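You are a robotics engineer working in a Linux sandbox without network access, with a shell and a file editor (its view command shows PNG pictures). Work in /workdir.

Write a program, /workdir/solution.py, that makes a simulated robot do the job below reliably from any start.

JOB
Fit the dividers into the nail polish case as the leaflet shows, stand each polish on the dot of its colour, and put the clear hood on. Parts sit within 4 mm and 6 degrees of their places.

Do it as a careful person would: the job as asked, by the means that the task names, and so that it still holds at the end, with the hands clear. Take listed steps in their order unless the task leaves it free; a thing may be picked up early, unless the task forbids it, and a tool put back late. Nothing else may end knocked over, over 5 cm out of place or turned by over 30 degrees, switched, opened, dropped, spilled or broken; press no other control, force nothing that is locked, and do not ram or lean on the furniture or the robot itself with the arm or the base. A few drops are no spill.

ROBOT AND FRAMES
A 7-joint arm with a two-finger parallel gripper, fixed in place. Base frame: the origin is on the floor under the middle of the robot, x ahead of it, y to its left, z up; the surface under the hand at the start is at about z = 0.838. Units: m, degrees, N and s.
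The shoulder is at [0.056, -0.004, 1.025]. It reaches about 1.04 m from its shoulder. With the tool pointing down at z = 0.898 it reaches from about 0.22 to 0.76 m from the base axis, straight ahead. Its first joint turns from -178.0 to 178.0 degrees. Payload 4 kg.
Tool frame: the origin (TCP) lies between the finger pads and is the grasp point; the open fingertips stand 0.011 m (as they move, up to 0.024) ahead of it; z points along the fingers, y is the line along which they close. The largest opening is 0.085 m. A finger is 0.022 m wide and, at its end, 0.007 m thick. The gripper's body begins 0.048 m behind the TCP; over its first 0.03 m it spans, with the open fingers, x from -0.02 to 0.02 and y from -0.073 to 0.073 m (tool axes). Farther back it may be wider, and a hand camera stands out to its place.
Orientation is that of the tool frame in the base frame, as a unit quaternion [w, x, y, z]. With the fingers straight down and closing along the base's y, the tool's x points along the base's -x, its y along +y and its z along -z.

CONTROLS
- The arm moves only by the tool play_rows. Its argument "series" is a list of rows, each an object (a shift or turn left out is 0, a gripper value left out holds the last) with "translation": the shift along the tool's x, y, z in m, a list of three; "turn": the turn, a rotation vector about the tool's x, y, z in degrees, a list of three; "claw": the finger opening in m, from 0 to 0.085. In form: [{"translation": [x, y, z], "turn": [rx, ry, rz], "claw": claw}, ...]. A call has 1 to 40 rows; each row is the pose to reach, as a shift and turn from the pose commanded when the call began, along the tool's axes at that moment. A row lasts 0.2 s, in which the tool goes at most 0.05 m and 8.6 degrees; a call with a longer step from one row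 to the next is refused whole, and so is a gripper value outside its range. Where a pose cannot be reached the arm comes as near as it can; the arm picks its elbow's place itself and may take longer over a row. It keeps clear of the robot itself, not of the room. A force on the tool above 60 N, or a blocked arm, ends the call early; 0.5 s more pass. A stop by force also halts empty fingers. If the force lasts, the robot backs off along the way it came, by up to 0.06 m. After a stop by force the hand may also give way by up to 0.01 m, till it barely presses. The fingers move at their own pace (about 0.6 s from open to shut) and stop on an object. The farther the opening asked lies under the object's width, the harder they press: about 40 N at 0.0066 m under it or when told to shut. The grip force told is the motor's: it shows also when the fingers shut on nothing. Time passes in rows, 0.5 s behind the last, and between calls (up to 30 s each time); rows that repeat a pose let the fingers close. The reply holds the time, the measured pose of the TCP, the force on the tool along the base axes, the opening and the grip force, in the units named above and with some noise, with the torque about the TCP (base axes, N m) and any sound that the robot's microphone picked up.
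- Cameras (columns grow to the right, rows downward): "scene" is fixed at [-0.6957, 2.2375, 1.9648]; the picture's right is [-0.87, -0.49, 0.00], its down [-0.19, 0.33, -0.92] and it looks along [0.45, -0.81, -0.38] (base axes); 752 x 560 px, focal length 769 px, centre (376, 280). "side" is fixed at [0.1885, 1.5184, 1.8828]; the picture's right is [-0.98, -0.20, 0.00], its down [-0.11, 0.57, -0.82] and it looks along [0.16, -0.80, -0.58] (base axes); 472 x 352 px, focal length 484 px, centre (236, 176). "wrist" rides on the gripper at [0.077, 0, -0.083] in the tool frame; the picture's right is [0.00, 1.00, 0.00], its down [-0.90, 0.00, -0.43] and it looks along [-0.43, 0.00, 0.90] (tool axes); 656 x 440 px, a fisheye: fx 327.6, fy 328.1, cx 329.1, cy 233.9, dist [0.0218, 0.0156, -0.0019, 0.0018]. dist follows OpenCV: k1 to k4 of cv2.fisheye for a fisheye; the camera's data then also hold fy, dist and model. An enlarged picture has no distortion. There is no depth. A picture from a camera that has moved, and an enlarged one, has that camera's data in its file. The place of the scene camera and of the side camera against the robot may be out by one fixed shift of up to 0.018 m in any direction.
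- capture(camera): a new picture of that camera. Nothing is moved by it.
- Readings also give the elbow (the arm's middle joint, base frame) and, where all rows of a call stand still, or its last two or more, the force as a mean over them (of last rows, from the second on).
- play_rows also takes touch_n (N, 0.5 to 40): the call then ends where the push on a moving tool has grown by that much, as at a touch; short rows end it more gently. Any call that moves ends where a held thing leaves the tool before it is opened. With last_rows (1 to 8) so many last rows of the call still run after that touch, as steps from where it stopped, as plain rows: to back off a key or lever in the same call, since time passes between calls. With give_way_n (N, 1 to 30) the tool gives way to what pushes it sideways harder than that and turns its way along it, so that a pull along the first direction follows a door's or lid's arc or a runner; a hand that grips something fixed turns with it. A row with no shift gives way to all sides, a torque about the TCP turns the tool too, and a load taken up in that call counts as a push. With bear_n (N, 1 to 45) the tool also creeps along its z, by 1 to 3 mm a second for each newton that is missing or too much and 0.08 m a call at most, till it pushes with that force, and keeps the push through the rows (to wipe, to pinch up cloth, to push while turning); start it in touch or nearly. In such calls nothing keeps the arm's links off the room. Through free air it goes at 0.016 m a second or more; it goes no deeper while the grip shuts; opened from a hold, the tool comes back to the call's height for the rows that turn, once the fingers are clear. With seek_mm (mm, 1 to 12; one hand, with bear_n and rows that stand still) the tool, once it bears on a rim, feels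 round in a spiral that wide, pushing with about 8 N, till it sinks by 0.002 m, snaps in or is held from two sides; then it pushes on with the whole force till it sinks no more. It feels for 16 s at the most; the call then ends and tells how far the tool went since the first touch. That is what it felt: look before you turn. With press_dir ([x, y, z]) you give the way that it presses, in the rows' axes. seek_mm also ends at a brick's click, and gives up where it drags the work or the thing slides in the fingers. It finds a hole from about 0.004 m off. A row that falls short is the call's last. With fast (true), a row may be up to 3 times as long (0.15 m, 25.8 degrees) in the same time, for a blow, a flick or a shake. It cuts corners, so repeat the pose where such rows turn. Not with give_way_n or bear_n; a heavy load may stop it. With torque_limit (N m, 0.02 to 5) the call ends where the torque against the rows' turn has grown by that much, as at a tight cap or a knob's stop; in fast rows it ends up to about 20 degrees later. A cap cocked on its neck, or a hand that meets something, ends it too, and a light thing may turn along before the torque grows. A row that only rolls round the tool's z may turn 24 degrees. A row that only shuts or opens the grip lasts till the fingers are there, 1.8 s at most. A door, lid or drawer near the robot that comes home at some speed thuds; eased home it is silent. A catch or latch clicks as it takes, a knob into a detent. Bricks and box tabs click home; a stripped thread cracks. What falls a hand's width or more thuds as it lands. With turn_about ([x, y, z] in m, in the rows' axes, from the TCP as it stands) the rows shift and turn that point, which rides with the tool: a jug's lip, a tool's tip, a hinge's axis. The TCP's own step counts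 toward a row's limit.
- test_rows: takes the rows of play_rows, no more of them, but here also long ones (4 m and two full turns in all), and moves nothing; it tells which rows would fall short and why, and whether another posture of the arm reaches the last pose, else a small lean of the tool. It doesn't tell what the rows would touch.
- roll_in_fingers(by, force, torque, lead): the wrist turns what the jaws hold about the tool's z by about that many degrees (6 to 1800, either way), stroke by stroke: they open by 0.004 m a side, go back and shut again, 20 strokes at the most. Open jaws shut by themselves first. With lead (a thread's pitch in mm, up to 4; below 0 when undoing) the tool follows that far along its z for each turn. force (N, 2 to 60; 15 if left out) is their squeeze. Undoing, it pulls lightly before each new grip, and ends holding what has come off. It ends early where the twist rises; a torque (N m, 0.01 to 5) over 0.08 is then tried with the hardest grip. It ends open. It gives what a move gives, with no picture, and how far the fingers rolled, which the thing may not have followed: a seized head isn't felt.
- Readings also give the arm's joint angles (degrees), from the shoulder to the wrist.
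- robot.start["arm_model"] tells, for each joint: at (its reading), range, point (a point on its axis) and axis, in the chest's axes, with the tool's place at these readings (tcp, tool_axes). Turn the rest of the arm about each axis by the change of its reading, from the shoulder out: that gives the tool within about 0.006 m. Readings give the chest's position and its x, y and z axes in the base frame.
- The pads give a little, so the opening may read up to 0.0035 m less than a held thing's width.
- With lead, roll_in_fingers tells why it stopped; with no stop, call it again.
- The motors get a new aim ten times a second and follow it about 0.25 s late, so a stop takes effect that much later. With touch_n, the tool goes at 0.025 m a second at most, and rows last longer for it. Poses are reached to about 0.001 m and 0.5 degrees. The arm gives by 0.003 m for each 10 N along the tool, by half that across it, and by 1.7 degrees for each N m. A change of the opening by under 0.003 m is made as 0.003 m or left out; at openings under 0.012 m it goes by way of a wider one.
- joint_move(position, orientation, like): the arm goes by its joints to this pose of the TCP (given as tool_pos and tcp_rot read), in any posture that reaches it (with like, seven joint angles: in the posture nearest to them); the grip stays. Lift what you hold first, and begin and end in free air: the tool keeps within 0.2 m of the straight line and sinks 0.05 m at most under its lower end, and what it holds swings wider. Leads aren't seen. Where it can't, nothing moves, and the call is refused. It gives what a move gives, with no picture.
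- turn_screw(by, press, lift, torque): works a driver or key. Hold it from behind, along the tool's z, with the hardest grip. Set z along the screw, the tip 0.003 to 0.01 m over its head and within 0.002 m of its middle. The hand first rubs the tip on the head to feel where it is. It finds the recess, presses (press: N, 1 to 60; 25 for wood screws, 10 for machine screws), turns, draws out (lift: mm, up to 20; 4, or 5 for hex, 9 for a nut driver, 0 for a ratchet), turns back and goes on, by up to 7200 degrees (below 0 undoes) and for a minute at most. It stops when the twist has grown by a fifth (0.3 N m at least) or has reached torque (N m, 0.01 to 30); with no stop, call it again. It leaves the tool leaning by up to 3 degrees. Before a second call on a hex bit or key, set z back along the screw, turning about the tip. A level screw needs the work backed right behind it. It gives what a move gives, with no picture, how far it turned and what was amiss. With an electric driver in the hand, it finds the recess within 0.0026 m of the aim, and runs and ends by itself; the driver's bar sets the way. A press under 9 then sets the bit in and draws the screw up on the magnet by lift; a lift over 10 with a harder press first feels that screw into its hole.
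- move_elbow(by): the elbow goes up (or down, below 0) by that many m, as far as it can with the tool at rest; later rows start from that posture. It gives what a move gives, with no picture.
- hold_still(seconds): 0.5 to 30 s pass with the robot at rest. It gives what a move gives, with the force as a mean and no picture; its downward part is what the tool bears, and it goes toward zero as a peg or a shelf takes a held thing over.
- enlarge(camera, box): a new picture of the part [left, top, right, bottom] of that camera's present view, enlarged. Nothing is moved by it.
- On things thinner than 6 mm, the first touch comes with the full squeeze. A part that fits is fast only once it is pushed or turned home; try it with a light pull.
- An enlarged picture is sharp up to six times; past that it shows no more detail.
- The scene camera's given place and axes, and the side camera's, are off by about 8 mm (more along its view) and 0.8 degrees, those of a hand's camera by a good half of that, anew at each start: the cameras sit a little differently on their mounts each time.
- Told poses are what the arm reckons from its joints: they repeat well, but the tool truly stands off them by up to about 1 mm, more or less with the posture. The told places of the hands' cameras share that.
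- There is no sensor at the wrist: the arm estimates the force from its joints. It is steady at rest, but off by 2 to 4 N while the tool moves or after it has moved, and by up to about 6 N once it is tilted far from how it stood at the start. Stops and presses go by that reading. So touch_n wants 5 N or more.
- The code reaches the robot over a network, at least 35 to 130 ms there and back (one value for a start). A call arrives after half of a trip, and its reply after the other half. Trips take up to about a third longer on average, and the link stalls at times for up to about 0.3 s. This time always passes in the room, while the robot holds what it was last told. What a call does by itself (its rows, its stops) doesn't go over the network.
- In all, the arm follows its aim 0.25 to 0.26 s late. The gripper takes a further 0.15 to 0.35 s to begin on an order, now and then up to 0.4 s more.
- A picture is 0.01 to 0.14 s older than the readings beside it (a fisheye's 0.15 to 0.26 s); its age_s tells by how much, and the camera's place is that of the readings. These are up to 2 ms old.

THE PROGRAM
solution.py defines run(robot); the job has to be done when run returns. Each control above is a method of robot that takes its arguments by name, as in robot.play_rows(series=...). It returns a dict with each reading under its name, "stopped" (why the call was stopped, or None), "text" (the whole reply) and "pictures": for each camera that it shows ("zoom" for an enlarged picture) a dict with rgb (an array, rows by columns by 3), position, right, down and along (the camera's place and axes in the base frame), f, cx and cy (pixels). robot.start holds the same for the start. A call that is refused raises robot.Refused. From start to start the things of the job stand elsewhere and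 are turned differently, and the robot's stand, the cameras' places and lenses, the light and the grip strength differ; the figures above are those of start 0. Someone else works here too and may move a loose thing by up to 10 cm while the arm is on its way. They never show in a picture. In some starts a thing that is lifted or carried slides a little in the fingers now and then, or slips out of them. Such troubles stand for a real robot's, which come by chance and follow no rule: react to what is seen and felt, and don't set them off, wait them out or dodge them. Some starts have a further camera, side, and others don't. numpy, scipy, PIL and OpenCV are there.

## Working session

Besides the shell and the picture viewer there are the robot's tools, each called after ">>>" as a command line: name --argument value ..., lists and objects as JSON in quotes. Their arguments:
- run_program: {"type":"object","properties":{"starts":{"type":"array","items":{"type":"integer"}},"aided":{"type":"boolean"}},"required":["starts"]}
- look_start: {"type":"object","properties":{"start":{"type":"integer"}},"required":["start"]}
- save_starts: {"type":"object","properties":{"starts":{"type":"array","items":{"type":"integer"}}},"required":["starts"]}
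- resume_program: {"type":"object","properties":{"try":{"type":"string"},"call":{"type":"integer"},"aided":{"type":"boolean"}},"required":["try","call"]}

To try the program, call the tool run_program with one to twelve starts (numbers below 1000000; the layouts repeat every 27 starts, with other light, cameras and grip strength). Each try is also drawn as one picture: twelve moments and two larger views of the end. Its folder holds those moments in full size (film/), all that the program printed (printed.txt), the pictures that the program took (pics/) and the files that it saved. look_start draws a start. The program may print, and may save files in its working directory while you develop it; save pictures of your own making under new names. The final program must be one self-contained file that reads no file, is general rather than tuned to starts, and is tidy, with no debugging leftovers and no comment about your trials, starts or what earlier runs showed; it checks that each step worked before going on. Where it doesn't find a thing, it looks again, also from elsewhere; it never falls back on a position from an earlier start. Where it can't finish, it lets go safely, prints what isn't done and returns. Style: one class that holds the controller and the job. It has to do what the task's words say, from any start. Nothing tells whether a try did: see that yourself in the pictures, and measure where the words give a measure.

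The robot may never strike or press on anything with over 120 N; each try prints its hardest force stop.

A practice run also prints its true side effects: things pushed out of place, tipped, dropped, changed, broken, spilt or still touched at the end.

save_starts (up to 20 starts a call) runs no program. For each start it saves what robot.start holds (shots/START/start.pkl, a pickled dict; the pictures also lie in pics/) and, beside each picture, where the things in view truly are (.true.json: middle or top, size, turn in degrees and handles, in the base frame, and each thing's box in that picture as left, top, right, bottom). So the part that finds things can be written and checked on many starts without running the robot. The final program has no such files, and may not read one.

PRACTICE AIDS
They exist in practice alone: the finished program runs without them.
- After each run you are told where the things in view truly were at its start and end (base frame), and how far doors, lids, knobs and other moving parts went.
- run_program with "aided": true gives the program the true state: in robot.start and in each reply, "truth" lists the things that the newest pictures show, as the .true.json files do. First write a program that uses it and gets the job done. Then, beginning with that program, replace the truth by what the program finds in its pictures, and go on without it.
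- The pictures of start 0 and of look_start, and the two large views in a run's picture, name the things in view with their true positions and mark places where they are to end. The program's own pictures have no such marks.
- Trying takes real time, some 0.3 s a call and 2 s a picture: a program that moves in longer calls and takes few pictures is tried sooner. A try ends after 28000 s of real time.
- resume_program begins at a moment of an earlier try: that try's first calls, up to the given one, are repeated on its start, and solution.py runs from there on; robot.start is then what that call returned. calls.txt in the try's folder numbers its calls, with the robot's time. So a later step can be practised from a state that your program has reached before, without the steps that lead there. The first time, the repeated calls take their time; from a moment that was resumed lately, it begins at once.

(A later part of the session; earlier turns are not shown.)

```bash
cd /workdir && cat src/f_robot.py
```

```text
# ------------------------------------------------------------------ the controller and the job

STEPS = ['grey 1', 'grey 2', 'brown 1', 'brown 2', *DOTS, 'hood']
EYE_HEIGHT = 1.27
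# Where the camera goes for a survey: along the row, and away from the robot.
SURVEY = [[(x, -0.13) for x in np.linspace(-0.42, 0.42, 7)], [(x, 0.07) for x in np.linspace(0.42, -0.42, 7)]]
# Views of the case that tell the camera's error: the hand's yaw and lean, the distance, the place in the picture.
CHECKS = [(0, 20, 0.44, 15, -28), (0, 20, 0.44, 15, 28), (-90, 0, 0.25, 12, 18), (-90, 10, 0.28, 18, -8),
          (0, 15, 0.28, 18, -22), (0, 15, 0.26, 14, 22), (90, 10, 0.28, 18, 8), (90, 0, 0.25, 12, -18)]
# Shifts in mm along a part's axes, and turns in degrees, that are tried one by one till the part goes in.
FEELERS = [(-0.4, 0, 0), (-1.4, 0, 0), (0.9, 0, 0), (-0.4, 1.4, 0), (-0.4, -1.4, 0),
           (-0.4, 0, 1.2), (-0.4, 0, -1.2), (-2.6, 0, 0), (2.2, 0, 0)]


class Fitter:
    """Drives the robot through the job. A step that fails raises RuntimeError."""

    def __init__(self, robot):
        self.robot = robot
        self.lens = robot.start['pictures']['wrist']
        self.mount, self.balance = np.zeros(6), np.full(3, 1 / 170)
        self.things, self.seated, self.lost_at, self.held = {}, {}, {}, None
        self.row = self.room = self.way_out = None
        self.take(robot.start)
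        self.aimed = self.tool

    # -------------------------------------------------------------- moving

    def take(self, reply):
        w, x, y, z = reply['tcp_rot']
        self.tool = pose(reply['tool_pos'], Rotation.from_quat([x, y, z, w]).as_matrix())
        self.opening, self.joints = reply['grip_width'], np.array(reply['joint angles'])
        self.last = reply  #D
        return reply.get('stopped')

    def play(self, poses, claw=None, **options):
        """Go through the poses; gives why the arm stopped early, if it did."""
        while poses:
            rows = []
            for target in poses[:40]:
                change = np.linalg.inv(self.aimed) @ target
                turn = np.degrees(turn_of(change[:3, :3]))
                rows.append({'translation': change[:3, 3].tolist(), 'turn': turn.tolist()})
                if claw is not None:
                    rows[-1]['claw'] = float(np.clip(claw, 0.0, OPEN))
                if np.linalg.norm(turn) > 150:
                    break
            stop = self.take(self.robot.play_rows(series=rows, **options))
            if self.held and self.opening < self.held.width - 0.0035:
                name, self.held, self.aimed = self.held.name, None, self.tool
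                self.lost_at[name] = self.tool[:3, 3]
                note('LOST', name, self.tool, stop)  #D
                raise RuntimeError(f'the {name} part slipped out of the fingers')
            miss = change_between(target, self.tool)
            near = np.linalg.norm(miss[:3]) < 0.006 and np.linalg.norm(miss[3:]) < np.radians(3)
            self.aimed = nudged(target, 0.25 * miss) if near and not stop else self.tool
            note('   play', len(rows), (target[:3, 3] * 1e3).round(1), 'err', ((self.tool[:3, 3] - target[:3, 3]) * 1e3).round(1), np.degrees(np.linalg.norm(miss[3:])).round(1), 'F', self.last['contact_force'], 'w', self.opening, self.last['grip_force'], 'q', self.joints.round().astype(int), stop or '', self.last.get('sound', ''))  #D
            if stop or not near:
                return stop or 'the arm fell short'
            poses = poses[len(rows):]
        return None

    def move(self, poses, claw=None, **options):
        stop = self.play(poses + poses[-1:], claw, **options)
        if stop:
            raise RuntimeError(stop)

    def glide(self, target, step=0.02, claw=None, **options):
        self.move(straight(self.aimed, target, step), claw, **options)

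    def set_fingers(self, opening):
        self.play([self.aimed] * 3, opening)

    def try_travel(self, target, claw=None):
        """Go to a pose through free space; tells whether there was a way."""
        if np.linalg.norm(change_between(self.aimed, target) * [1, 1, 1, 0.15, 0.15, 0.15]) < 0.015:
            self.glide(target, 0.01, claw)
            return True
        balls = hand_balls(np.clip(claw or 0.0, self.opening, OPEN))
        if self.held:
            carried = thing_balls(self.held.name)
            balls = np.vstack([balls, np.column_stack([carry(self.held.frame, carried[:, :3]), carried[:, 3]])])
        ease, path = plan_route(self.room, self.things, self.aimed, target, balls)
        note('  route', ease, len(path))  #D
        if ease > 0.1:
            self.move(path, claw)
        return ease > 0.1

    def travel(self, target, claw=None):
        if not self.try_travel(target, claw):
            raise RuntimeError('there is no clear way')

    def straighten(self):
        """In free air, bring the elbow back over the wrist, where the plans expect it."""
        if abs(self.joints[2]) > 35:
            x, y, z, w = Rotation.from_matrix(self.tool[:3, :3]).as_quat()
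            try:
                self.take(self.robot.joint_move(position=self.tool[:3, 3].tolist(), orientation=[w, x, y, z],
                                                like=joints_for(self.tool).tolist()))
            except self.robot.Refused:
                self.take(self.robot.move_elbow(by=0.3))
                note('   refused')  #D
            note('   straighten', self.joints.round())  #D
            self.aimed = self.tool

    def rise_over(self, place):
        """Bring the camera to a place high over the counter, if the arm reaches it."""
        leaning = [eye_pose(level(place, EYE_HEIGHT), 0, lean) for lean in range(20, 55, 5)]
        tools = [tool for tool in leaning if slack(tool) > 8]
        if not tools:
            return False
        try:
            arrived = self.try_travel(tools[0], None if self.held else OPEN)
        except RuntimeError as trouble:
            note('rise_over', trouble)  #D
            if 'body' not in str(trouble) and 'fell short' not in str(trouble):
                raise
            arrived = False
        if self.tool[2, 3] > 1.1:
            self.straighten()
        return arrived

    # -------------------------------------------------------------- seeing

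    def look(self):
        reply = self.robot.capture(camera='wrist')
        return read_view(reply['pictures']['wrist'], self.mount, self.balance, self.opening)

    def zoom(self, points):
        eye, lens = nudged(self.tool @ pose(CAMERA, CAMERA_AXES), self.mount), self.lens
        pixels = project(Record(place=eye[:3, 3], axes=eye[:3, :3], fx=lens['f'], fy=lens['fy'], cx=lens['cx'],
                                cy=lens['cy'], dist=np.array(lens['dist'])), points)
        size = np.array(lens['rgb'].shape[1::-1])
        low = np.clip(pixels.min(0) - 6, 0, size - 60)
        high = np.clip(pixels.max(0) + 6, low + 60, size)
        reply = self.robot.enlarge(camera='wrist', box=[int(v) for v in (*low, *high)])
        return read_view(reply['pictures']['zoom'], self.mount, self.balance, self.opening)

    def look_for_case(self, place, reach):
        """Look down from a place and set the colours by the pale counter.
        Gives the case's score and pose, and the picture."""
        if not self.rise_over(place):
            return 0.0, None, None
        picture = self.robot.capture(camera='wrist')['pictures']['wrist']
        self.balance = 1 / np.median(picture['rgb'][picture['rgb'].min(-1) > 90], 0)
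        view = read_view(picture, self.mount, self.balance, self.opening)
        return *find_case([view], place + 0.1 * unit(place - SHOULDER), reach)[0], picture

    def find_work(self):
        """Find the case, and learn from it how the camera sits on the hand."""
        angles = np.linspace(0, -azimuth(self.tool[:3, 3]), 20)
        self.move([flat_pose(0, 0, 0, angle) @ self.aimed for angle in angles], OPEN)
        self.glide(pose(level(self.tool[:3, 3], EYE_HEIGHT - 0.09), self.tool[:3, :3]), 0.04)
        self.glide(nudged(self.aimed, [0, 0, 0, 0, 0, np.radians(self.joints[6])]))
        for angle in np.radians([0, 45, -45, 90, -90]):
            score, case, _ = self.look_for_case(SHOULDER + 0.42 * heading(angle), 0.35)
            note('case', np.degrees(angle), score, case)  #D
            if score > 0.5:
                break
        else:
            raise RuntimeError('the case is not in sight')
        score, case, overview = self.look_for_case(case[:3, 3] - 0.1 * unit(level(case[:3, 3] - SHOULDER, 0)), 0.15)
        if score < 0.5:
            raise RuntimeError('the case is not where it was seen')
        views = []
        for yaw, lean, distance, up, side in CHECKS:
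            axes = hand_axes(azimuth(case[:3, 3] - SHOULDER) + np.radians(yaw), np.radians(lean))
            ray = axes @ Rotation.from_euler('yx', [up, side], degrees=True).apply(CAMERA_AXES[:, 2])
            tool = pose(case[:3, 3] - distance * ray - axes @ CAMERA, axes)
            if slack(tool) > 3:
                self.move(swung(self.aimed, tool))
                views.append(self.zoom(carry(case, bounds('case'))))
        self.glide(shifted(self.aimed, 0.14 * UP), 0.04)
        found = calibrate(views, case, self.mount)
        if found is None:
            raise RuntimeError('the views of the case disagree')
        self.mount, self.things['case'] = found
        if self.balance.min() < 1 / 235:
            self.balance = balance_by_floor(views, found[1])
        self.row = find_row([read_view(overview, self.mount, self.balance, OPEN)], found[1])
        note('mount', (self.mount[:3] * 1e3).round(2), np.degrees(self.mount[3:]).round(2), found[1], 'row', self.row)  #D

    def inspect(self, spot, reach):
        """Enlarged views of a spot from several sides."""
        x, y, _ = carry(np.linalg.inv(self.row), spot)
        eyes = np.clip([[x - 0.11, y - 0.1, 0], [x + 0.11, y - 0.1, 0], [x, y + 0.03, 0]],
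                       [-0.5, -0.14, 0], [0.5, 0.07, 0])
        box = level(spot, FLOOR) + corners((-reach, reach), (-reach, reach), (0, 0.05))
        return [self.zoom(box) for eye in carry(self.row, eyes) if self.rise_over(eye)]

    def on_counter(self, frame):
        x, y, _ = carry(np.linalg.inv(self.row), frame[:3, 3])
        return abs(x) < 0.62 and -0.36 < y < 0.3

    def find_bottle(self, views, colour, least=0.22):
        found = find_polish(views, colour, self.row[:3, 3], 0.6, self.things)
        for score, frame in [item for item in found if self.on_counter(item[1])][:6]:
            note('candidate', colour, score, frame)  #D
            if score > 0.05 and (score < 0.3 or colour == 'white'):
                spot = carry(frame, 0.03 * UP)
                close = self.inspect(spot, 0.06)
                score, frame = polish_at(close, colour, carry(frame, MIDDLE), COUNTER + 0.004) if close else (0.0, None)
                note('  inspected', score, frame)  #D
            if score > least:
                self.things[colour] = settled(colour, frame)
                return

    def find_near(self, name, spot, reach=0.09):
        """Look closely for a part that may lie any way round near a spot; tells whether it is there."""
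        close = self.inspect(spot, 0.1)
        score, frame = find_fallen(close, kind_of(name), spot, reach, self.things) if close else (0.0, None)
        note('near', name, spot.round(3), score, frame)  #D
        if score < 0.26:
            return False
        self.things[name] = settled(kind_of(name), frame)
        self.count_if_seated(name)
        return True

    def count_if_seated(self, name):
        """Put a part on the list if it is in its place. A brown divider goes right down only the right way up."""
        frame, seat = self.things[name], self.things['case'] @ seat_of(name)
        tilt = abs(wrap(tilt_of(frame), 180 if kind_of(name) == 'brown' else 360))
        if np.linalg.norm(carry(seat, MIDDLE) - carry(frame, MIDDLE)) < 0.0035 and tilt < 2.5:
            self.things[name], self.seated[name] = seat, seat_of(name)

    def seek(self, name, spot):
        """Find a part anew that has left its known place for somewhere near the spot."""
        del self.things[name]
        if name == 'hood' or not self.find_near(name, spot):
            raise RuntimeError(f'the {name} part is not where it should be')

    def find_stray(self, views, name):
        """Look for a part that is not where such parts rest: wherever the views hint at it,
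        where it left the fingers, in the case and in the rack."""
        found = [find_fallen(near, kind_of(name), centre, 0.2, self.things, 10)
                 for centre in carry(self.row, corners((-0.3, 0.0, 0.3), (-0.06,), (0.0,)))
                 if (near := nearest_views(views, centre, 5))]
        note('stray', name, [(round(float(score), 2), frame[:3, 3].round(3)) for score, frame in found])  #D
        score, frame = ranked(found)[0]
        spots = [carry(frame, MIDDLE) if score > 0.08 else None, self.lost_at.get(name),
                 self.things['case'][:3, 3], carry(self.row, np.array([0.17, 0.0, 0.0]))]
        for spot in spots:
            if spot is not None and self.find_near(name, spot):
                return

    def find_spare_dividers(self, views, kind):
        """Find the dividers of a kind that stand ready. One that doesn't is left the earlier turn."""
        def in_rack(frame):
            return self.room is None or any(np.linalg.norm((frame - slot)[:2, 3]) < 0.005
                                            for slot in self.room.fixed.values())

        missing = [name for name in (f'{kind} 2', f'{kind} 1') if name not in self.things]
        if missing:
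            centre = carry(self.row, np.array([0.22, 0.0, 0.0]))
            found = [(score, frame) for score, frame in find_dividers(views, kind, centre, 0.25, 8)
                     if all(distance_to(name, place, frame[:3, 3] + 0.02 * UP) > 0.01
                            for name, place in self.things.items())]
            note(kind, [round(float(score), 2) for score, _ in found])  #D
            frames = [frame for score, frame in found if score > (0.3 if in_rack(frame) else 0.6)][:len(missing)]
            frames.sort(key=lambda frame: -np.linalg.norm((frame - self.row)[:3, 3]))
            for name, frame in zip(missing, frames):
                if self.room is None or not self.find_near(name, carry(frame, MIDDLE), 0.02):
                    self.things[name] = frame

    def still_stands(self, views, name):
        """Whether a spare divider is seen upright where it was."""
        frame = self.things[name]
        if kind_of(name) not in LENGTH or has_fallen(name, frame):
            return False
        near = nearest_views(views, frame[:3, 3], 3)
        seen, support = fit(near, frame, cues_of(kind_of(name)), [4, 3, 0.5, 2, 0.1, 2])
        return support > 0.55 and np.linalg.norm(change_between(frame, seen)[:3]) < 0.003

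    def search_hood(self, views):
< truncated lines 277-391 >
...['case'], bounds('hood', 0.005))))
        if self.find_case_again(0.5) is None:
            self.search_case()
        for name in [name for name in self.seated if name in DOTS] or list(self.seated):
            frame = self.measure([hidden(view, self.in_front(view, name)) for view in views], name)
            self.check_seat(name, self.things['case'], frame)
            if name not in (*self.seated, *DOTS):
                self.seek(name, carry(self.things[name], MIDDLE))

    def in_front(self, view, name):
        """The case's other bottles that stand nearer to the camera."""
        distances = {other: np.linalg.norm(self.things[other][:3, 3] - view.place)
                     for other in self.seated if other in DOTS}
        return {other: self.things[other] for other, distance in distances.items() if distance < distances[name]}

    def find_in_hand(self):
        held = self.held
        frame = self.tool @ held.frame
        fitted, score = find_held(self.zoom(carry(frame, bounds(held.name, 0.012))), held.name, frame, held.width)
        note('in hand', held.name, score, change_text(self.tool, fitted @ np.linalg.inv(frame) @ self.tool), fitted)  #D
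        if score < 0.25:
            raise RuntimeError(f'the {held.name} part is not in the fingers as it should be')
        held.frame = np.linalg.inv(self.tool) @ fitted

    # -------------------------------------------------------------- handling

    def note_bump(self):
        """Remember that the fingertips met something here."""
        for side in (-1, 1):
            tip = [0, side * (self.opening / 2 + 0.004), reach_of_tips(self.opening), 0, 0, 0]
            self.room.fixed[f'bump {len(self.room.fixed)}'] = nudged(self.tool, tip)
        note('BUMP', self.tool)  #D

    def shove(self, name):
        """Slide a fallen divider to where the fingers can get at it."""
        plan = plan_shove(self.room, self.things, name)
        if plan is None:
            raise RuntimeError(f'the fingers cannot get at the {name} part')
        note('SHOVE', name, plan.start, plan.shift.round(3), plan.ease)  #D
        self.travel(shifted(plan.start, 0.09 * UP), 0.0)
        self.glide(shifted(plan.start, 0.05 * UP), 0.01)
        if self.play(straight(self.aimed, shifted(plan.start, -0.001 * UP), 0.005), touch_n=7):
            self.note_bump()
        elif self.play(straight(self.aimed, shifted(self.aimed, plan.shift), 0.005), touch_n=10):
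            self.note_bump()
        spot = carry(self.things[name], MIDDLE) + level(self.tool[:3, 3] - plan.start[:3, 3], 0.0)
        self.glide(shifted(self.aimed, -0.004 * unit(plan.shift)))
        self.glide(shifted(self.aimed, 0.09 * UP), 0.01)
        self.seek(name, spot)

    def pick(self, plan):
        """Take a part and lift it; tells whether the plan still held when the part was seen from close by."""
        name, width, hold, rise = plan.name, plan.grasp.width, plan.pick @ plan.grasp.tool, plan.rise
        self.travel(shifted(self.things[name] @ hold, rise), width + 0.04)
        view = self.zoom(carry(self.things[name], bounds(name, 0.012)))
        frame = self.measure([view], name)
        if frame is None:
            self.seek(name, carry(self.things[name], MIDDLE))
            return False
        if width == PLATE and not has_fallen(name, frame):
            frame, _ = fit([view], frame, edge_on_cues(kind_of(name))[:2], [2.5, 0.3, 0.05, 0.2, 0.05, 0.2])
        self.things[name], target = frame, frame @ hold
        ease = ease_of(self.room, self.things, name, frame, target[None], rise[None], width)[0]
        if ease < min(0.45, plan.ease - 0.1):
            return False
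        self.way_out = shifted(target, rise)
        self.glide(shifted(target, 0.8 * rise), 0.01, width + SPARE)
        if self.play(straight(self.aimed, nudged(target, [0, 0, plan.grasp.dip, 0, 0, 0]), 0.005), touch_n=8):
            if change_between(self.tool, target)[2] > 0.0015:
                self.note_bump()
                self.glide(self.way_out, 0.01)
                self.way_out = None
                return False
        self.set_fingers(width - 0.008)
        if not max(width - 0.005, 0.002) < self.opening < width + 0.003:
            self.set_fingers(width + SPARE)
            raise RuntimeError(f'the fingers missed the {name} part')
        miss = nudged(np.eye(4), change_between(self.tool, target) * [1, 0, 1, 0, 1, 0])
        self.held = Record(name=name, width=width, origin=frame, frame=miss @ np.linalg.inv(plan.grasp.tool))
        del self.things[name]
        self.glide(shifted(self.aimed, 0.015 * unit(rise) + 0.005 * UP), 0.005)
        self.glide(self.way_out, 0.015)
        self.way_out = None
        return True

    def holding_over(self, goal, height):
        return shifted(goal, height * UP) @ np.linalg.inv(self.held.frame)

    def looking_at(self, goal):
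        """Where the hand waits over a goal; with a divider a little back, for its end to show on the dark floor."""
        tool = self.holding_over(goal, rise_of(self.held.name))
        return shifted(tool, -0.016 * level(tool[:3, 0], 0.0) * (self.held.width == PLATE))

    def best_turn(self, goal):
        """The goal, turned so that the hand has the most room there with the part as it is held; or None."""
        grasp = Record(tool=np.linalg.inv(self.held.frame), width=self.held.width)
        options = best_turns(self.room, self.things, self.held.name, shifted(goal, 0.002 * UP), [grasp])
        return options[0].turn if options else None

    def lower(self, goal):
        """Lower the held part toward the goal till it touches; gives how high over it it stopped."""
        self.play(straight(self.aimed, self.holding_over(goal, -0.007), 0.002), touch_n=7)
        height = (self.tool @ self.held.frame)[2, 3] - goal[2, 3]
        note('lowered', height)  #D
        return height

    def let_go(self, frame):
        name, width = self.held.name, self.held.width
        self.things[name], self.held = frame, None
        self.set_fingers(width + SPARE)
        self.glide(shifted(self.aimed, 0.03 * UP), 0.01)
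        self.glide(shifted(self.aimed, (rise_of(name) - 0.03) * UP), 0.02, width + (SPARE if name in DOTS else 0.04))

    def put_aside(self, goals):
        """Set the held part down at the first of the goals where the hand has room. The hood's height is felt."""
        name = self.held.name
        for goal in goals:
            turn = self.best_turn(goal)
            if turn is None or not self.try_travel(self.holding_over(goal @ turn, rise_of(name))):
                continue
            self.find_in_hand()
            self.glide(self.holding_over(goal @ turn, 0.8 * rise_of(name)), 0.01)
            self.glide(self.holding_over(goal @ turn, 0.015), 0.005, touch_n=8)
            height, on_hood = self.lower(goal @ turn), goal[2, 3] > COUNTER + ROOF / 2
            if height < (0.016 if name in DOTS else 0.011 if on_hood else 0.008):
                self.let_go(shifted(goal, height * UP) if on_hood else goal)
                return self.find_again(name)
            self.glide(self.holding_over(goal @ turn, rise_of(name)), 0.01)
        raise RuntimeError(f'there is no place for the {name} part')

    def line_up(self, in_doubt):
        """Bring the held part over its seat, by fresh pictures of the case and of the part; gives the seat's pose.
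        A hand that leans far sees little of the case, so that any doubt is then settled from above."""
        name, searched = self.held.name, False
        for _ in range(5):
            turn = self.best_turn(self.things['case'] @ seat_of(name))
            if turn is None:
                break
            self.travel(self.looking_at(self.things['case'] @ seat_of(name) @ turn))
            self.find_in_hand()
            if self.hand_is_upright():
                sure = self.find_case_again(0.35 if searched else 0.5) is not None
            else:
                sure = searched or not in_doubt and self.find_case_again(0.5) is not None
            if not sure:
                self.search_case()
                searched = True
                continue
            goal = self.things['case'] @ seat_of(name) @ turn
            miss = change_between(self.aimed, self.looking_at(goal))
            if np.linalg.norm(miss[:3]) < 0.004 and np.linalg.norm(miss[3:]) < np.radians(3):
                return goal
        raise RuntimeError(f'the {name} part cannot be brought over its place')

    def put_in(self):
        name, blocked = self.held.name, 0
        for _ in FEELERS:
            x, y, turn = FEELERS[blocked]
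            goal = nudged(self.line_up(blocked > 0), [x / 1000, y / 1000, 0, 0, 0, np.radians(turn)])
            self.glide(self.holding_over(goal, 0.93 * rise_of(name)), 0.01)
            self.play(straight(self.aimed, self.holding_over(goal, WALL + 0.006), 0.005), touch_n=8)
            height = self.lower(goal)
            if -0.0055 < height < 0.012:
                break
            blocked += height > 0
            self.held.frame = np.linalg.inv(self.tool) @ shifted(self.tool @ self.held.frame, max(-height, 0.0) * UP)
            self.glide(self.holding_over(goal, rise_of(name)), 0.01)
        else:
            raise RuntimeError(f'the {name} part does not go in')
        self.let_go(self.things['case'] @ seat_of(name))
        self.seated[name] = seat_of(name)
        if kind_of(name) in LENGTH:
            return self.review()
        case = self.find_case_again()
        if case is None:
            self.search_case()
            case = self.things['case']
        self.check_seat(name, case, self.find_again(name))

    def check_seat(self, name, case, frame):
        """Strike a part off the list if it is not seen close enough to its place in the case."""
        miss = 1.0 if frame is None else np.linalg.norm(change_between(case @ seat_of(name), frame)[:3])
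        note('SEAT', name, miss * 1e3)  #D
        if miss > 0.003:
            del self.seated[name]
            self.things[name] = self.things[name] if frame is None else frame

    def next_move(self, name):
        """The plan that seats a part, or that first moves it, or a part in its way, to a better place.
        Of two like dividers, either may go in first."""
        seats = {other: self.things['case'] @ seat_of(other) for other in STEPS if kind_of(other) == kind_of(name)}
        plan = plan_way(self.room, self.things, name, seats[name])
        middle, fallen = self.things[name][:3, 3] + 0.015 * UP, has_fallen(name, self.things[name])
        distances = {other: distance_to(other, frame, middle) for other, frame in self.things.items()
                     if other not in (name, 'case', *self.seated) and not has_fallen(other, frame)}
        for other in sorted(distances, key=distances.get):
            if ease_in(plan) > (TIGHT if fallen and other not in seats else 0.7) or distances[other] > 0.1:
                continue
            rest = {key: frame for key, frame in self.things.items() if key != other}
            if ease_in(plan_way(self.room, rest, name, seats[name])) > ease_in(plan) + 0.25:
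                aside = plan_way(self.room, self.things, other, seats.get(other))
                plan = aside if ease_in(aside) > ease_in(plan) + 0.1 else plan
        if plan:
            plan.seats = plan.goal is seats.get(plan.name)
            note('PLAN', plan.name, 'seat' if plan.seats else plan.goal, plan_text(plan, self.things), plan.rise.round(3))  #D
        return plan

    def do_step(self, name):
        for _ in range(10):
            if name not in self.things:
                raise RuntimeError(f'the {name} part is not in sight')
            if name in self.seated:
                return
            plan = self.next_move(name)
            if plan is None and has_fallen(name, self.things[name]):
                self.shove(name)
            elif plan is None:
                raise RuntimeError(f'the hand has no room to take the {name} part')
            elif self.pick(plan):
                self.put_in() if plan.seats else self.put_aside([plan.goal])
        raise RuntimeError(f'the {name} part could not be fitted')

    def uncover_case(self):
        """Take off a hood that lies on the case without closing it, and look afresh."""
        for _ in range(4):
            plan = plan_way(self.room, self.things, 'hood', None)
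            if plan is None:
                break
            note('UNCOVER', plan.goal, plan_text(plan, self.things))  #D
            if self.pick(plan):
                self.put_aside([plan.goal])
                return self.survey()
        raise RuntimeError('the hand has no room to take the hood off')

    def back_off(self):
        """After trouble: draw the hand out, and set down what the fingers still hold."""
        above = shifted(self.aimed, np.clip(1.07 - self.aimed[2, 3], 0.0, 0.1) * UP)
        self.play(straight(self.aimed, above if self.way_out is None else self.way_out, 0.01))
        self.way_out = None
        if self.held:
            name = self.held.name
            goals = resting_places(self.room, {**self.things, name: self.held.origin}, name)
            self.put_aside([self.held.origin] + [goal for goal, _ in goals])

    def give_up(self):
        """Leave the hand empty and clear. A part that finds no place is set down on whatever is under it."""
        with suppress(Exception):
            self.back_off()
        if self.held:
            with suppress(Exception):
                below = shifted(self.aimed, (COUNTER - self.aimed[2, 3]) * UP)
                self.play(straight(self.aimed, below, 0.004), touch_n=6)
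                self.let_go(self.tool @ self.held.frame)

    def assemble(self):
        if self.row is None:
            self.find_work()
        self.survey()
        if len(self.seated) == len(STEPS) - 1:
            self.count_if_seated('hood')
        if 'hood' in self.seated:
            return
        if self.case_is_covered():
            self.uncover_case()
        for name in STEPS[:-1]:
            self.do_step(name)
        self.review()
        for name in STEPS:
            self.do_step(name)

    def work(self):
        """Do the job; after trouble, look afresh and go on, as long as that leads anywhere."""
        setbacks = Counter()
        while setbacks[len(self.seated)] < 8:
            try:
                if setbacks:
                    self.back_off()
                self.assemble()
                print('The case is assembled.')
                return
            except Exception as trouble:
                print(f'Trouble: {trouble}')
                note('TROUBLE', trouble, '' if type(trouble) is RuntimeError else __import__('traceback').format_exc())  #D
                self.look()  #D
                setbacks[len(self.seated)] += 1
        self.give_up()
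        print('Not done:', ', '.join(name for name in STEPS if name not in self.seated) or 'the last check')


def run(robot):
    Fitter(robot).work()
```

```bash
cd /workdir && cat src/d_room.py src/e_plan.py
```

```text
# ------------------------------------------------------------------ free space

def foot_points(view, z):
    """Where each pixel's ray meets the plane at z."""
    rows, columns = view.clear.shape
    x, y = np.meshgrid((np.arange(columns) - view.cx) / view.fx, (np.arange(rows) - view.cy) / view.fy)
    depth = np.ones_like(x)
    if view.dist is not None:
        angle = radius = np.maximum(np.hypot(x, y), 1e-9)
        for _ in range(4):
            angle = radius / np.polyval([*view.dist[::-1], 1.0], angle ** 2)
        depth = radius / np.tan(angle)
    rays = np.stack([x, y, depth], -1) @ view.axes.T
    return view.place[:2] + rays[..., :2] * (z - view.place[2]) / np.minimum(rays[..., 2:], -1e-3)


def counter_grid(row, step):
    return carry(row, plan_grid((-0.66, -0.36), (0.66, 0.3), step)).astype(np.float32) * np.float32([1, 1, 0])


def grid_index(grid, points):
    steps = (np.array([grid[0, -1], grid[-1, 0]]) - grid[0, 0]) / (np.array(grid.shape[1::-1])[:, None] - 1)
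    return (points[..., :2] - grid[0, 0, :2]) @ np.linalg.inv(steps[:, :2])


def grid_lookup(image, grid, points):
    return sample(image, grid_index(grid, points))


def tidied(mask, operation, size):
    return cv2.morphologyEx(mask.astype(np.uint8), operation, np.ones((size, size), np.uint8)) > 0


def mark_ground(views, row):
    """Mark where each view shows the bare counter: there its grain agrees with that in another view."""
    grid = counter_grid(row, 0.0015)
    grains = []
    for view in views:
        pixels = project(view, grid + COUNTER * UP)
        flat = sample(blur(layer(view, 'edges')[..., 0], view.fx / 700), pixels)
        grain = blur(flat, 0.7) - blur(flat, 2.5)
        grain /= np.sqrt(blur(grain * grain, 2.0)) + 0.004
        dx, dy = cv2.Sobel(grain, -1, 1, 0), cv2.Sobel(grain, -1, 0, 1)
        xx, xy, yy = blur(dx * dx, 3.0), blur(dx * dy, 3.0), blur(dy * dy, 3.0)
        grains.append(grain * (np.hypot(xx - yy, 2 * xy) < 0.85 * (xx + yy)) * (sample(view.clear, pixels) > 0.99))
    for view, grain in zip(views, grains):
        match = np.zeros_like(grain)
        for other, other_grain in zip(views, grains):
            if np.linalg.norm(view.place - other.place) > 0.03:
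                match = np.maximum(match, blur(grain * other_grain, 3.0))
        bare = tidied(tidied(match > 0.4, cv2.MORPH_OPEN, 7), cv2.MORPH_CLOSE, 7)
        plain = ramp(hsv_of(view)[1], 0.35, 0.25)
        view.ground, view.token = grid_lookup(bare, grid, foot_points(view, COUNTER)) * plain > 0.5, object()


def bare_counter(view, row):
    """Where a view shows the counter. Where its grain is burnt out, the gaps between the marked patches
    and the stretch in front of the case count as well."""
    ground = layer(view, 'ground') > 0.5
    aside, back = np.moveaxis((foot_points(view, COUNTER) - row[:2, 3]) @ row[:2, :2], -1, 0)
    burnt = (blur(view.rgb, 2).max(-1) > 245) & (hsv_of(view)[1] < 0.3) & (view.balance.min() < 1 / 250)
    return ground | burnt & (tidied(ground, cv2.MORPH_CLOSE, 71) | (abs(aside - 0.05) < 0.35) & (back < -0.05))


def kind_of(name):
    return name.split()[0]


def solids(name):
    """A thing as boxes (low, high, 0) and rounded rods (end, end, radius) in its own axes."""
    kind = kind_of(name)
    if kind in DOTS:
        return [(0.011 * UP, 0.021 * UP, 0.0155), (0.035 * UP, 0.066 * UP, 0.0085)]
    if kind in LENGTH:
        half = np.array([LENGTH[kind], PLATE]) / 2
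        return [(level(-half, 0.0), level(half, WALL), 0)]
    if kind == 'hood':
        return [(level(-HOOD, 0.0), level(HOOD, ROOF), 0), (ROOF * UP, (KNOB_TOP - 0.008) * UP, KNOB + 0.001)]
    if kind == 'rack':
        return [(np.array([x - 0.005, -0.008, 0.0]), np.array([x + 0.005, 0.008, 0.012]), 0) for x in (-0.04, 0.04)]
    if kind == 'bump':
        return [(np.array([-0.011, -0.004, 0.0]), np.array([0.011, 0.004, 0.003]), 0)]
    inner = RIM - PLATE
    walls = [(-RIM, [-inner[0], RIM[1]]), ([inner[0], -RIM[1]], RIM),
             (-RIM, [RIM[0], -inner[1]]), ([-RIM[0], inner[1]], RIM)]
    return [(level(-BASE, -0.012), level(BASE, 0.0), 0)] + [(level(a, 0.0), level(b, WALL), 0) for a, b in walls]


def distance_to(name, frame, points):
    local, gaps = carry(np.linalg.inv(frame), points), []
    for low, high, radius in solids(name):
        beyond = np.maximum(low - local, local - high)
        gaps.append(np.linalg.norm(np.maximum(beyond, 0), axis=-1) + np.minimum(beyond.max(-1), 0) - radius)
    return np.min(gaps, 0)


def bounds(name, margin=0.0):
    parts = solids(name)
    low, high = np.min([a - r for a, _, r in parts], 0), np.max([b + r for _, b, r in parts], 0)
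    return corners(*zip(low - margin, high + margin))


def hidden(view, things, margin=0.001):
    """The view without the parts of it that these things cover."""
    clear = view.clear.copy()
    for name, frame in things.items():
        for low, high, radius in solids(name):
            pixels = project(view, carry(frame, corners(*zip(low - radius - margin, high + radius + margin))))
            cv2.fillConvexPoly(clear, cv2.convexHull(np.clip(pixels, -2e4, 2e4).astype(np.int32)), 0)
    return Record(**{**vars(view), 'clear': clear})


def thing_balls(name):
    """A thing as balls (x, y, z, radius) in its own axes."""
    balls = []
    for low, high, radius in solids(name):
        spans = [np.linspace(a, b, 1 + int((b - a) / 0.03) + (b - a > 0.005)) if radius else
                 np.linspace(a + 0.002, b - 0.002, 1 + int((b - a) / 0.025)) for a, b in zip(low, high)]
        balls += [[*point, radius or 0.002] for point in corners(*spans)]
    return np.array(balls)


def hand_balls(opening):
    """The gripper, its camera and the wrist as balls (x, y, z, radius) in the tool's axes."""
    y, tip = opening / 2, reach_of_tips(opening)
    pivot = np.array([0.007, y + 0.0255, tip - 0.051, 0.008])
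    knee = np.array([0.008, 0.0555 + 0.08 * opening, -0.064 - 0.28 * opening, 0.009])
    quarter = [[0.0095, y + 0.0015, tip - 0.0015, 0.0015], [0.0095, y + 0.006, tip - 0.0015, 0.0015],
               *([0.006, y + 0.003 + back / 7, tip - back, 0.005] for back in np.arange(0.006, 0.04, 0.008)),
               [0.005, y + 0.013, tip - 0.043, 0.008], [0.012, y + 0.007, tip - 0.046, 0.008],
               pivot, (pivot + knee) / 2, knee, [0.012, 0.02, -0.072, 0.014]]
    middle = [[0, 0.014, -0.098, 0.03], [0.082, 0.008, -0.094, 0.024], [0.062, 0.024, -0.165, 0.027]]
    single = [[0.05, 0, -0.112, 0.02], [-0.043, 0, -0.107, 0.023],
              *([0, 0, -back, 0.045] for back in (0.135, 0.17, 0.21, 0.26, 0.31))]
    return np.vstack([np.array(quarter) * [i, j, 1, 1] for i in (-1, 1) for j in (-1, 1)]
                     + [np.array(middle) * [1, j, 1, 1] for j in (-1, 1)] + [single])


def new_room(row):
    """An unexplored map of the space over the counter. Its near side and its top count as free."""
    step = 0.006
    grid = counter_grid(row, step)
    heights = COUNTER + step * np.arange(2, 54)
    back = (grid - row[:3, 3]) @ row[:3, 1]
    near = (back < -0.19) | (np.linalg.norm(grid[..., :2] - SHOULDER[:2], axis=-1) < 0.36)
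    high = (back < 0.17) & (heights[:, None, None] > 1.125)
    return Record(row=row, step=step, grid=grid, heights=heights, free=near | high, wall=back > 0.17,
                  counter=np.zeros(near.shape, bool), board=np.zeros(near.shape, bool), gaps=None, fixed={})


def carve(room, views, things):
    """Free the space through which the views see the counter, a board or a thing of the job."""
    grid = room.grid
    boards = plan_map(views, 'wood', grid, BOARD) > 0.35
    for name, frame in things.items():
        if abs(frame[2, 3] - BOARD) < 0.0038 and tilt_of(frame) < 5:
            boards |= distance_to(name, frame, grid + (BOARD + 0.015) * UP) < 0.008
    room.board |= tidied(tidied(tidied(boards, cv2.MORPH_OPEN, 3), cv2.MORPH_CLOSE, 9), cv2.MORPH_OPEN, 9)
    for view in views:
        bare = bare_counter(view, room.row)
        room.counter |= sample(bare, project(view, grid + COUNTER * UP)) > 0.5
        lowest = np.where(bare, COUNTER, 9).astype(np.float32)
        lowest[(layer(view, 'wood') > 0.25) & (grid_lookup(room.board, grid, foot_points(view, BOARD)) > 0.5)] = COUNTER
        for name, frame in things.items():
            box = carry(frame, bounds(name))
            inside = np.zeros(lowest.shape, np.uint8)
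            cv2.fillConvexPoly(inside, cv2.convexHull(np.clip(project(view, box), -2e4, 2e4).astype(np.int32)), 1)
            inside = (inside > 0) & (layer(view, name) > 0.5 if name in DOTS else True)
            lowest[inside] = np.minimum(lowest[inside], box[:, 2].max())
        lowest[view.clear < 0.5] = 9
        lowest = cv2.morphologyEx(lowest, cv2.MORPH_OPEN, np.ones((5, 5), np.uint8))
        for k, z in enumerate(room.heights):
            room.free[k] |= sample(9 - lowest, project(view, grid + z * UP)) > 9 - z
    room.free[room.heights < 0.96] |= room.board
    for name, frame in things.items():
        spot = np.linalg.norm(grid[..., :2] - frame[:2, 3], axis=-1) < 0.14
        points = grid[spot] + room.heights[:, None, None] * UP
        local, box = carry(np.linalg.inv(frame), points), bounds(name, 0.02)
        room.free[:, spot] |= (distance_to(name, frame, points) < 0.014 if name in DOTS or tilt_of(frame) > 5
                               else np.all((local > box[0]) & (local < box[-1] + UP), -1))
    solid = np.array([tidied(~free, cv2.MORPH_OPEN, 3 if z > COUNTER + 0.04 else 1)
                      for z, free in zip(room.heights, room.free)])
    for k in np.nonzero(room.heights > 1.03)[0]:
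        solid[k] &= tidied(solid[k - 1], cv2.MORPH_DILATE, 1 + 2 * (k % 2)) | room.wall
    labels, _ = ndimage.label(solid)
    solid &= (np.bincount(labels.ravel()) > 60)[labels]
    room.gaps = room.step * np.float32(ndimage.distance_transform_edt(~solid) - ndimage.distance_transform_edt(solid))


def room_at(room, things, tools, balls):
    """For each pose, the room that its balls have. Surfaces that are known well count as farther off than they are."""
    points = np.swapaxes(tools[:, :3, :3] @ balls[:, :3].T + tools[:, :3, 3:], 1, 2)
    radii = np.broadcast_to(balls[:, 3], points.shape[:2])
    gap = 5 * (points[..., 2] - radii - COUNTER)
    if room is not None:
        columns, rows = np.moveaxis(grid_index(room.grid, points), -1, 0)
        index = [(points[..., 2] - room.heights[0]) / room.step, rows, columns]
        gap = np.minimum(gap - 5 * (BOARD - COUNTER) * (grid_lookup(room.board, room.grid, points) > 0.3),
                         ndimage.map_coordinates(room.gaps, index, order=1, mode='nearest') - radii)
        things = {**room.fixed, **things}
    for name, frame in things.items():
        close = np.linalg.norm(points - frame[:3, 3], axis=-1) < (0.14 if name in DOTS else 0.2)
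        gap[close] = np.minimum(gap[close], 1.7 * (distance_to(name, frame, points[close]) - radii[close]))
    return gap.min(1)


def free_spots(room, things, frame, name, count):
    """Shifts that bring a thing to the barest stretches of the counter within easy reach, the nearer the better."""
    bare = tidied(room.counter, cv2.MORPH_CLOSE, 7) & ~room.board & np.all(room.gaps[:12] > 0, 0)
    for other, place in things.items():
        hull = grid_index(room.grid, carry(place, bounds(other)))
        bare = cv2.fillConvexPoly(bare.astype(np.uint8), cv2.convexHull(hull.round().astype(np.int32)), 0) > 0
    margins = ndimage.distance_transform_edt(np.pad(bare, 1))[1:-1, 1:-1] * room.step
    spots = room.grid[::2, ::2]
    foot = carry(frame, corners(*np.linspace(bounds(name)[0], bounds(name)[-1], 4).T)) - frame[:3, 3]
    margin = grid_lookup(margins, room.grid, spots[:, :, None] + foot).min(-1)
    reach = np.linalg.norm((spots - SHOULDER)[..., :2], axis=-1)
    merit = (np.minimum(margin, 0.07) - 0.3 * np.maximum(abs(reach - 0.47) - 0.08, 0)
             - 0.05 * np.linalg.norm((spots - frame[:3, 3])[..., :2], axis=-1))
    merit[margin < 0.015] = -1
    return [level(spots[j, i] - frame[:3, 3], 0.0) for j, i in peaks(merit, count, 7) if merit[j, i] > -1]


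# ------------------------------------------------------------------ planning

SPARE = 0.014
TIGHT = 0.2


def seat_of(name):
    """Where a part belongs, in the case's axes."""
    kind, side = kind_of(name), 1 if name.endswith('1') else -1
    if kind in DOTS:
        return flat_pose(*PITCH * DOTS[kind], 0.0, 0.0)
    if kind == 'grey':
        return flat_pose(0.0, side * SLOT['brown'], 0.0, 0.0)
    return flat_pose(side * SLOT['grey'], 0.0, 0.0, np.pi / 2) if kind == 'brown' else np.eye(4)


def rise_of(name):
    """How high over a place a part is brought before it is lowered."""
    return 0.075 if kind_of(name) in LENGTH else 0.09


def turns_of(name, frame):
    """The turns about its own z that leave a part the same."""
    count = 2 if name not in DOTS else 24 if tilt_of(frame) < 10 else 72
    return np.array([flat_pose(0, 0, 0, 2 * np.pi * k / count) for k in range(count)])


def grasp_at(point, width, inset, axes, cost, dip=0.0):
    """A way to hold a part, the fingertips by inset beyond a point of it; they go on by dip till they touch down."""
    return Record(tool=pose(point - (reach_of_tips(width) - inset) * axes[:, 2], axes), width=width, cost=cost, dip=dip)


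def grasps_of(name, frame):
    """Ways to hold a part, with the tool's pose in the part's axes."""
    def leaning(lean, yaw=0):
        return hand_axes(np.radians(yaw), np.radians(lean))

    if name == 'hood':
        return [grasp_at((KNOB_TOP - 0.009) * UP, 2 * KNOB, 0.010 - abs(lean) / 7000, leaning(lean, yaw), 0.0)
                for yaw in range(0, 180, 15) for lean in range(-40, 41, 10)]
    if has_fallen(name, frame):
        by_faces = [grasp_at(np.array([x, 0, WALL]), PLATE, inset, leaning(lean), 40 * abs(x) - 60 * inset, 0.0015)
                    for x in (-0.04, 0.0, 0.04) for lean in range(-30, 31, 10) for inset in (0.018, 0.013, 0.008)]
        half, sideways = LENGTH[kind_of(name)] / 2, spin([np.pi / 2, 0, 0])
        by_edges = [grasp_at(MIDDLE + [x, 0, 0], WALL, -abs(lean) / 5300, sideways @ leaning(lean, yaw),
                             30 * abs(x) + abs(lean) / 5, 0.002) for lean in (0, -18, 18) for yaw in (0, 180)
                    for x in np.linspace(-1, 1, 7 if lean else 15) * (half - (0.012 if lean else 0.003))]
        return by_faces + by_edges
    if name not in DOTS:
        return [grasp_at((WALL - 0.008) * UP, PLATE, inset, leaning(lean), -60 * inset)
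                for lean in range(-30, 31, 5) for inset in (0.014, 0.009, 0.004)]
    widest = 45 if tilt_of(frame) < 10 else 130
    grasps = [grasp_at(height * UP, width, inset, leaning(lean), cost - 60 * inset)
              for lean in range(-widest, widest + 1, 5)
              for height, width, cost in ((0.058, 0.016, 0.0), (0.016, 0.0296, 0.3)) for inset in (0.010, 0.007, 0.004)]
    if tilt_of(frame) > 45:
        grasps += [grasp_at(0.007 * UP, 0.0296, 0.005, leaning(side * lean), 0.6)
                   for side in (-1, 1) for lean in range(115, 181, 5)]
        grasps += [grasp_at(TALL / 2 * UP, TALL, inset, spin([side * np.pi / 2, 0, 0]), 2.0 - 60 * inset)
                   for side in (-1, 1) for inset in (0.007, 0.004)]
    return grasps


def ease_of(room, things, name, frame, tools, rises, width):
    """How easily the open hand comes down its rise to each pose on a part: 1 is with comfort, 0 means touching."""
    balls = hand_balls(width + SPARE) + [0, 0, reach_of_tips(width) - reach_of_tips(width + SPARE), 0]
    others = {other: place for other, place in things.items() if other != name}
    ease = np.minimum(slack(tools) / 6, 3.0)
    for part in (0.0, 1.0, 0.5, 0.25, 0.75, 0.12):
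        alive = ease > TIGHT
        if alive.any():
            raised = tools[alive]
            raised[:, :3, 3] += part * rises[alive]
            clears_part = room_at(None, {name: frame}, raised, balls) > (0.003 if width == TALL else 0.007)
            ease[alive] = np.min([ease[alive], slack(raised) / 6, room_at(room, others, raised, balls) / 0.01,
                                  3.0 * clears_part], 0)
    return ease


def best_turns(room, things, name, frame, grasps, slanting=False):
    """For each grasp of a part at this pose: the best merit, its ease, and the turn of the part that gives it.
    The hand comes straight down or, slanting, along its fingers."""
    turns, found = turns_of(name, frame), []
    for grasp in grasps:
        tools = frame @ turns @ grasp.tool
        rises = -0.12 * tools[:, :3, 2] if slanting else np.tile(rise_of(name) * UP, (len(tools), 1))
        ease = ease_of(room, things, name, frame, tools, rises, grasp.width)
        lean = np.degrees(np.arccos(np.clip(-tools[:, 2, 2], -1, 1)))
        awkward = (lean / 35) ** 1.5 + (joints_for(tools)[6] / 130) ** 2
        merit = 10 * np.minimum(ease, 1) + np.minimum(ease, 2) - awkward - 2 * slanting
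        k = np.argmax(merit)
        found.append(Record(grasp=grasp, merit=merit[k], ease=ease[k], turn=turns[k], rise=rises[k]))
    return [option for option in found if option.ease > TIGHT]


def plan_move(room, things, name, goals, slanting=False):
    """The best way to take a part to one of the goals, given as (pose, cost), or None."""
    grasps = grasps_of(name, things[name])
    picks = {id(pick.grasp): pick for pick in best_turns(room, things, name, things[name], grasps, slanting)}
    plans = []
    for goal, cost in goals:
        for put in best_turns(room, things, name, goal, [pick.grasp for pick in picks.values()]):
            pick = picks[id(put.grasp)]
            merit = pick.merit + put.merit - cost - put.grasp.cost
            plans.append(Record(name=name, grasp=put.grasp, pick=pick.turn, rise=pick.rise, goal=goal,
                                pick_ease=pick.ease, ease=min(pick.ease, put.ease), merit=merit))
            plans[-1].put = put.turn  #D
    return best_of(plans)


def ease_in(plan):
    return plan.ease if plan else 0.0


def best_of(plans):
    return max(filter(None, plans), key=lambda plan: plan.merit, default=None)


def resting_places(room, things, name):
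    """Goals on the bare counter: upright, or for a lying bottle also lying another way."""
    frame, others = things[name], {other: place for other, place in things.items() if other != name}
    upright = flat_pose(*frame[:2, 3], COUNTER, azimuth(frame[:3, 0]))
    goals = [(shifted(upright, shift), 1.5 + 3 * np.linalg.norm(shift))
             for shift in free_spots(room, others, upright, name, 4)]
    if tilt_of(frame) > 45:
        for turn in (-np.pi / 2, np.pi / 2):
            lying = lying_polish(frame[:3, 3], azimuth(frame[:3, 3] - SHOULDER) + turn)
            goals += [(shifted(lying, shift), 8.0) for shift in free_spots(room, others, lying, name, 1)]
    return goals


def ledges_of(hood):
    """Poses in which a divider lies flat on the hood, its top edge so far out that its faces can be pinched."""
    outs = [heading(k * np.pi / 2) for k in range(4)]
    return [hood @ pose(out * (abs(out) @ HOOD + 0.014 - WALL) + (ROOF + PLATE / 2) * UP,
                        np.column_stack([np.cross(UP, out), UP, out])) for out in outs]


def brink_cost(room, frame):
    """The cost of handling a part so near the counter's front edge that it could fall to the floor."""
    away = room.row[:3, 1]
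    return 7 * ramp(frame[:3, 3] @ away - np.percentile(room.grid[room.counter] @ away, 0.5), 0.13, 0.06)


def plan_rescue(room, things, name, seat):
    """The next move for a fallen divider: by its faces to its seat, else by its edges onto the hood,
    which may first have to go to a place with room beside it."""
    def onward(there):
        return plan_move(room, there, name, [(seat, 0.0)], slanting=True)

    def laying(hood, least):
        there = {**things, 'hood': hood}
        nexts = [(ledge, onward({**there, name: ledge})) for ledge in ledges_of(hood)]
        goals = [(ledge, brink_cost(room, ledge) - then.merit) for ledge, then in nexts if ease_in(then) > least]
        move = plan_move(room, there, name, goals, slanting=True)
        return move and Record(**{**vars(move), 'ease': move.pick_ease})

    plan = onward(things)
    if ease_in(plan) > 0.35 or 'hood' not in things:
        return plan
    plan = max(plan, laying(things['hood'], 0.55), key=ease_in)
    if ease_in(plan) > 0.35 or things[name][2, 3] > COUNTER + HOOD[2]:
        return plan
    for hood, _ in resting_places(room, things, 'hood'):
        if np.linalg.norm((hood - things['hood'])[:3, 3]) > 0.02 and ease_in(laying(hood, 0.65)) > ease_in(plan) + 0.22:
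            return plan_move(room, things, 'hood', [(hood, 0.0)]) or plan
    return plan


def plan_shove(room, things, name):
    """The best way to slide a fallen divider lengthwise into the open with the shut fingers, or None."""
    frame, others = things[name], {other: place for other, place in things.items() if other != name}
    half, balls, plans = LENGTH[kind_of(name)] / 2, thing_balls(name), []
    for sign, length in product((-1, 1), (0.03, 0.06, 0.09, 0.12)):
        way = sign * heading(azimuth(frame[:3, 0]))
        slid = np.array([shifted(frame, part * length * way + 0.008 * UP) for part in np.linspace(0, 1, 40)])
        gaps, ending = room_at(room, others, slid, balls), carry(np.linalg.inv(room.row), slid[-1, :3, 3])
        if gaps.min() < min(gaps[0], 0.0) - 0.003 or ending[1] < -0.2:
            continue
        over = carry(slid[-1], MIDDLE) + reach_of_tips(WALL) * UP
        hands = np.array([pose(over, hand_axes(azimuth(way) + yaw)) for yaw in (0, np.pi)])
        leeway = np.minimum(room_at(room, others, hands, hand_balls(WALL + SPARE)),
                            0.68 - np.linalg.norm((over - SHOULDER)[:2]))
        gain = 100 * np.clip(leeway.max(), -0.02, 0.02) + 4 * length
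        for height, aside, yaw in product((0.005, 0.011, 0.017, 0.029), (-0.007, 0.0, 0.007), np.arange(4) * np.pi / 2):
            end = carry(frame, np.array([-sign * half, 0.0, height])) + aside * np.cross(UP, way)
            start = pose(end - 0.02 * way + reach_of_tips(0.0) * UP, hand_axes(azimuth(way) + yaw))
            tools = np.array([shifted(start, part * shift) for shift in (0.09 * UP, (length + 0.01) * way)
                              for part in np.linspace(0, 1, 12)])
            ease = min(slack(tools).min() / 6, room_at(room, others, tools, hand_balls(0.0)).min() / 0.01, 1.0)
            plans.append(Record(start=start, shift=(length + 0.01) * way, ease=ease,
                                merit=ease + gain - 20 * (abs(height - WALL / 2) + abs(aside))))
    return best_of([plan for plan in plans if plan.ease > TIGHT])


def plan_way(room, things, name, seat):
    """The best plan that brings a part to its seat, if one is given, or else to a better place on the counter."""
    if has_fallen(name, things[name]):
        return plan_rescue(room, things, name, seat)
    goals = [] if seat is None else [(seat, 0.0)]
    plan = plan_move(room, things, name, goals) if goals else None
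    if not goals or name in DOTS and ease_in(plan) < 1:
        goals += resting_places(room, things, name)
        plan = plan_move(room, things, name, goals)
    if name in DOTS and ease_in(plan) < 0.8:
        plan = best_of([plan, plan_move(room, things, name, goals, slanting=True)])
    return plan


def plan_route(room, things, start, end, balls):
    """The lowest way from start to end on which the balls keep clear of everything, and its ease."""
    def drawn_in(tool, z, radius):
        offset = level(tool[:3, 3] - SHOULDER, 0.0)
        return pose(level(SHOULDER + unit(offset) * min(np.linalg.norm(offset), radius), z), tool[:3, :3])

    def upright(tool):
        turn = np.arccos(np.clip(-tool[2, 2], -1, 1)) * unit(np.cross(tool[:3, 2], -UP))
        return pose(tool[:3, 3], spin(turn) @ tool[:3, :3])

    ends = np.array([start, end])
    room_at_ends, leeway = room_at(room, things, ends, balls) - 0.002, min(slack(ends).min() - 3, 3)
    routes = []
    for lift, radius, levelled in product((0.0, 0.013, 0.03, 0.06, 0.11, 0.18), (1.0, 0.58, 0.48), (False, True)):
        heights = np.maximum(ends[:, 2, 3], min(ends[:, 2, 3].min() + lift, 1.18))
        first, last = (drawn_in(tool, z, radius) for tool, z in zip(ends, heights))
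        stops = [first, upright(first), upright(last), last] if levelled else [first, last]
        path = straight(start, first) + [tool for a, b in zip(stops, stops[1:]) for tool in [a] + swung(a, b)]
        path += [last] + straight(last, end)
        dense = np.array([tool for a, b in zip([start] + path, path) for tool in straight(a, b, 0.012, 3.0)])
        from_ends = np.linalg.norm(dense[:, None, :3, 3] - ends[:, :3, 3], axis=-1)
        wanted = np.minimum(0.035, np.min(room_at_ends + 0.25 * from_ends, 1))
        ease = 1 + min(np.min((room_at(room, things, dense, balls) - wanted) / np.maximum(wanted, 0.01)),
                       (slack(dense).min() - leeway) / 8)
        routes.append((min(ease, 1) - 0.01 * len(routes), path))
        if ease >= 0.95:
            break
    return max(routes, key=lambda route: route[0])
```

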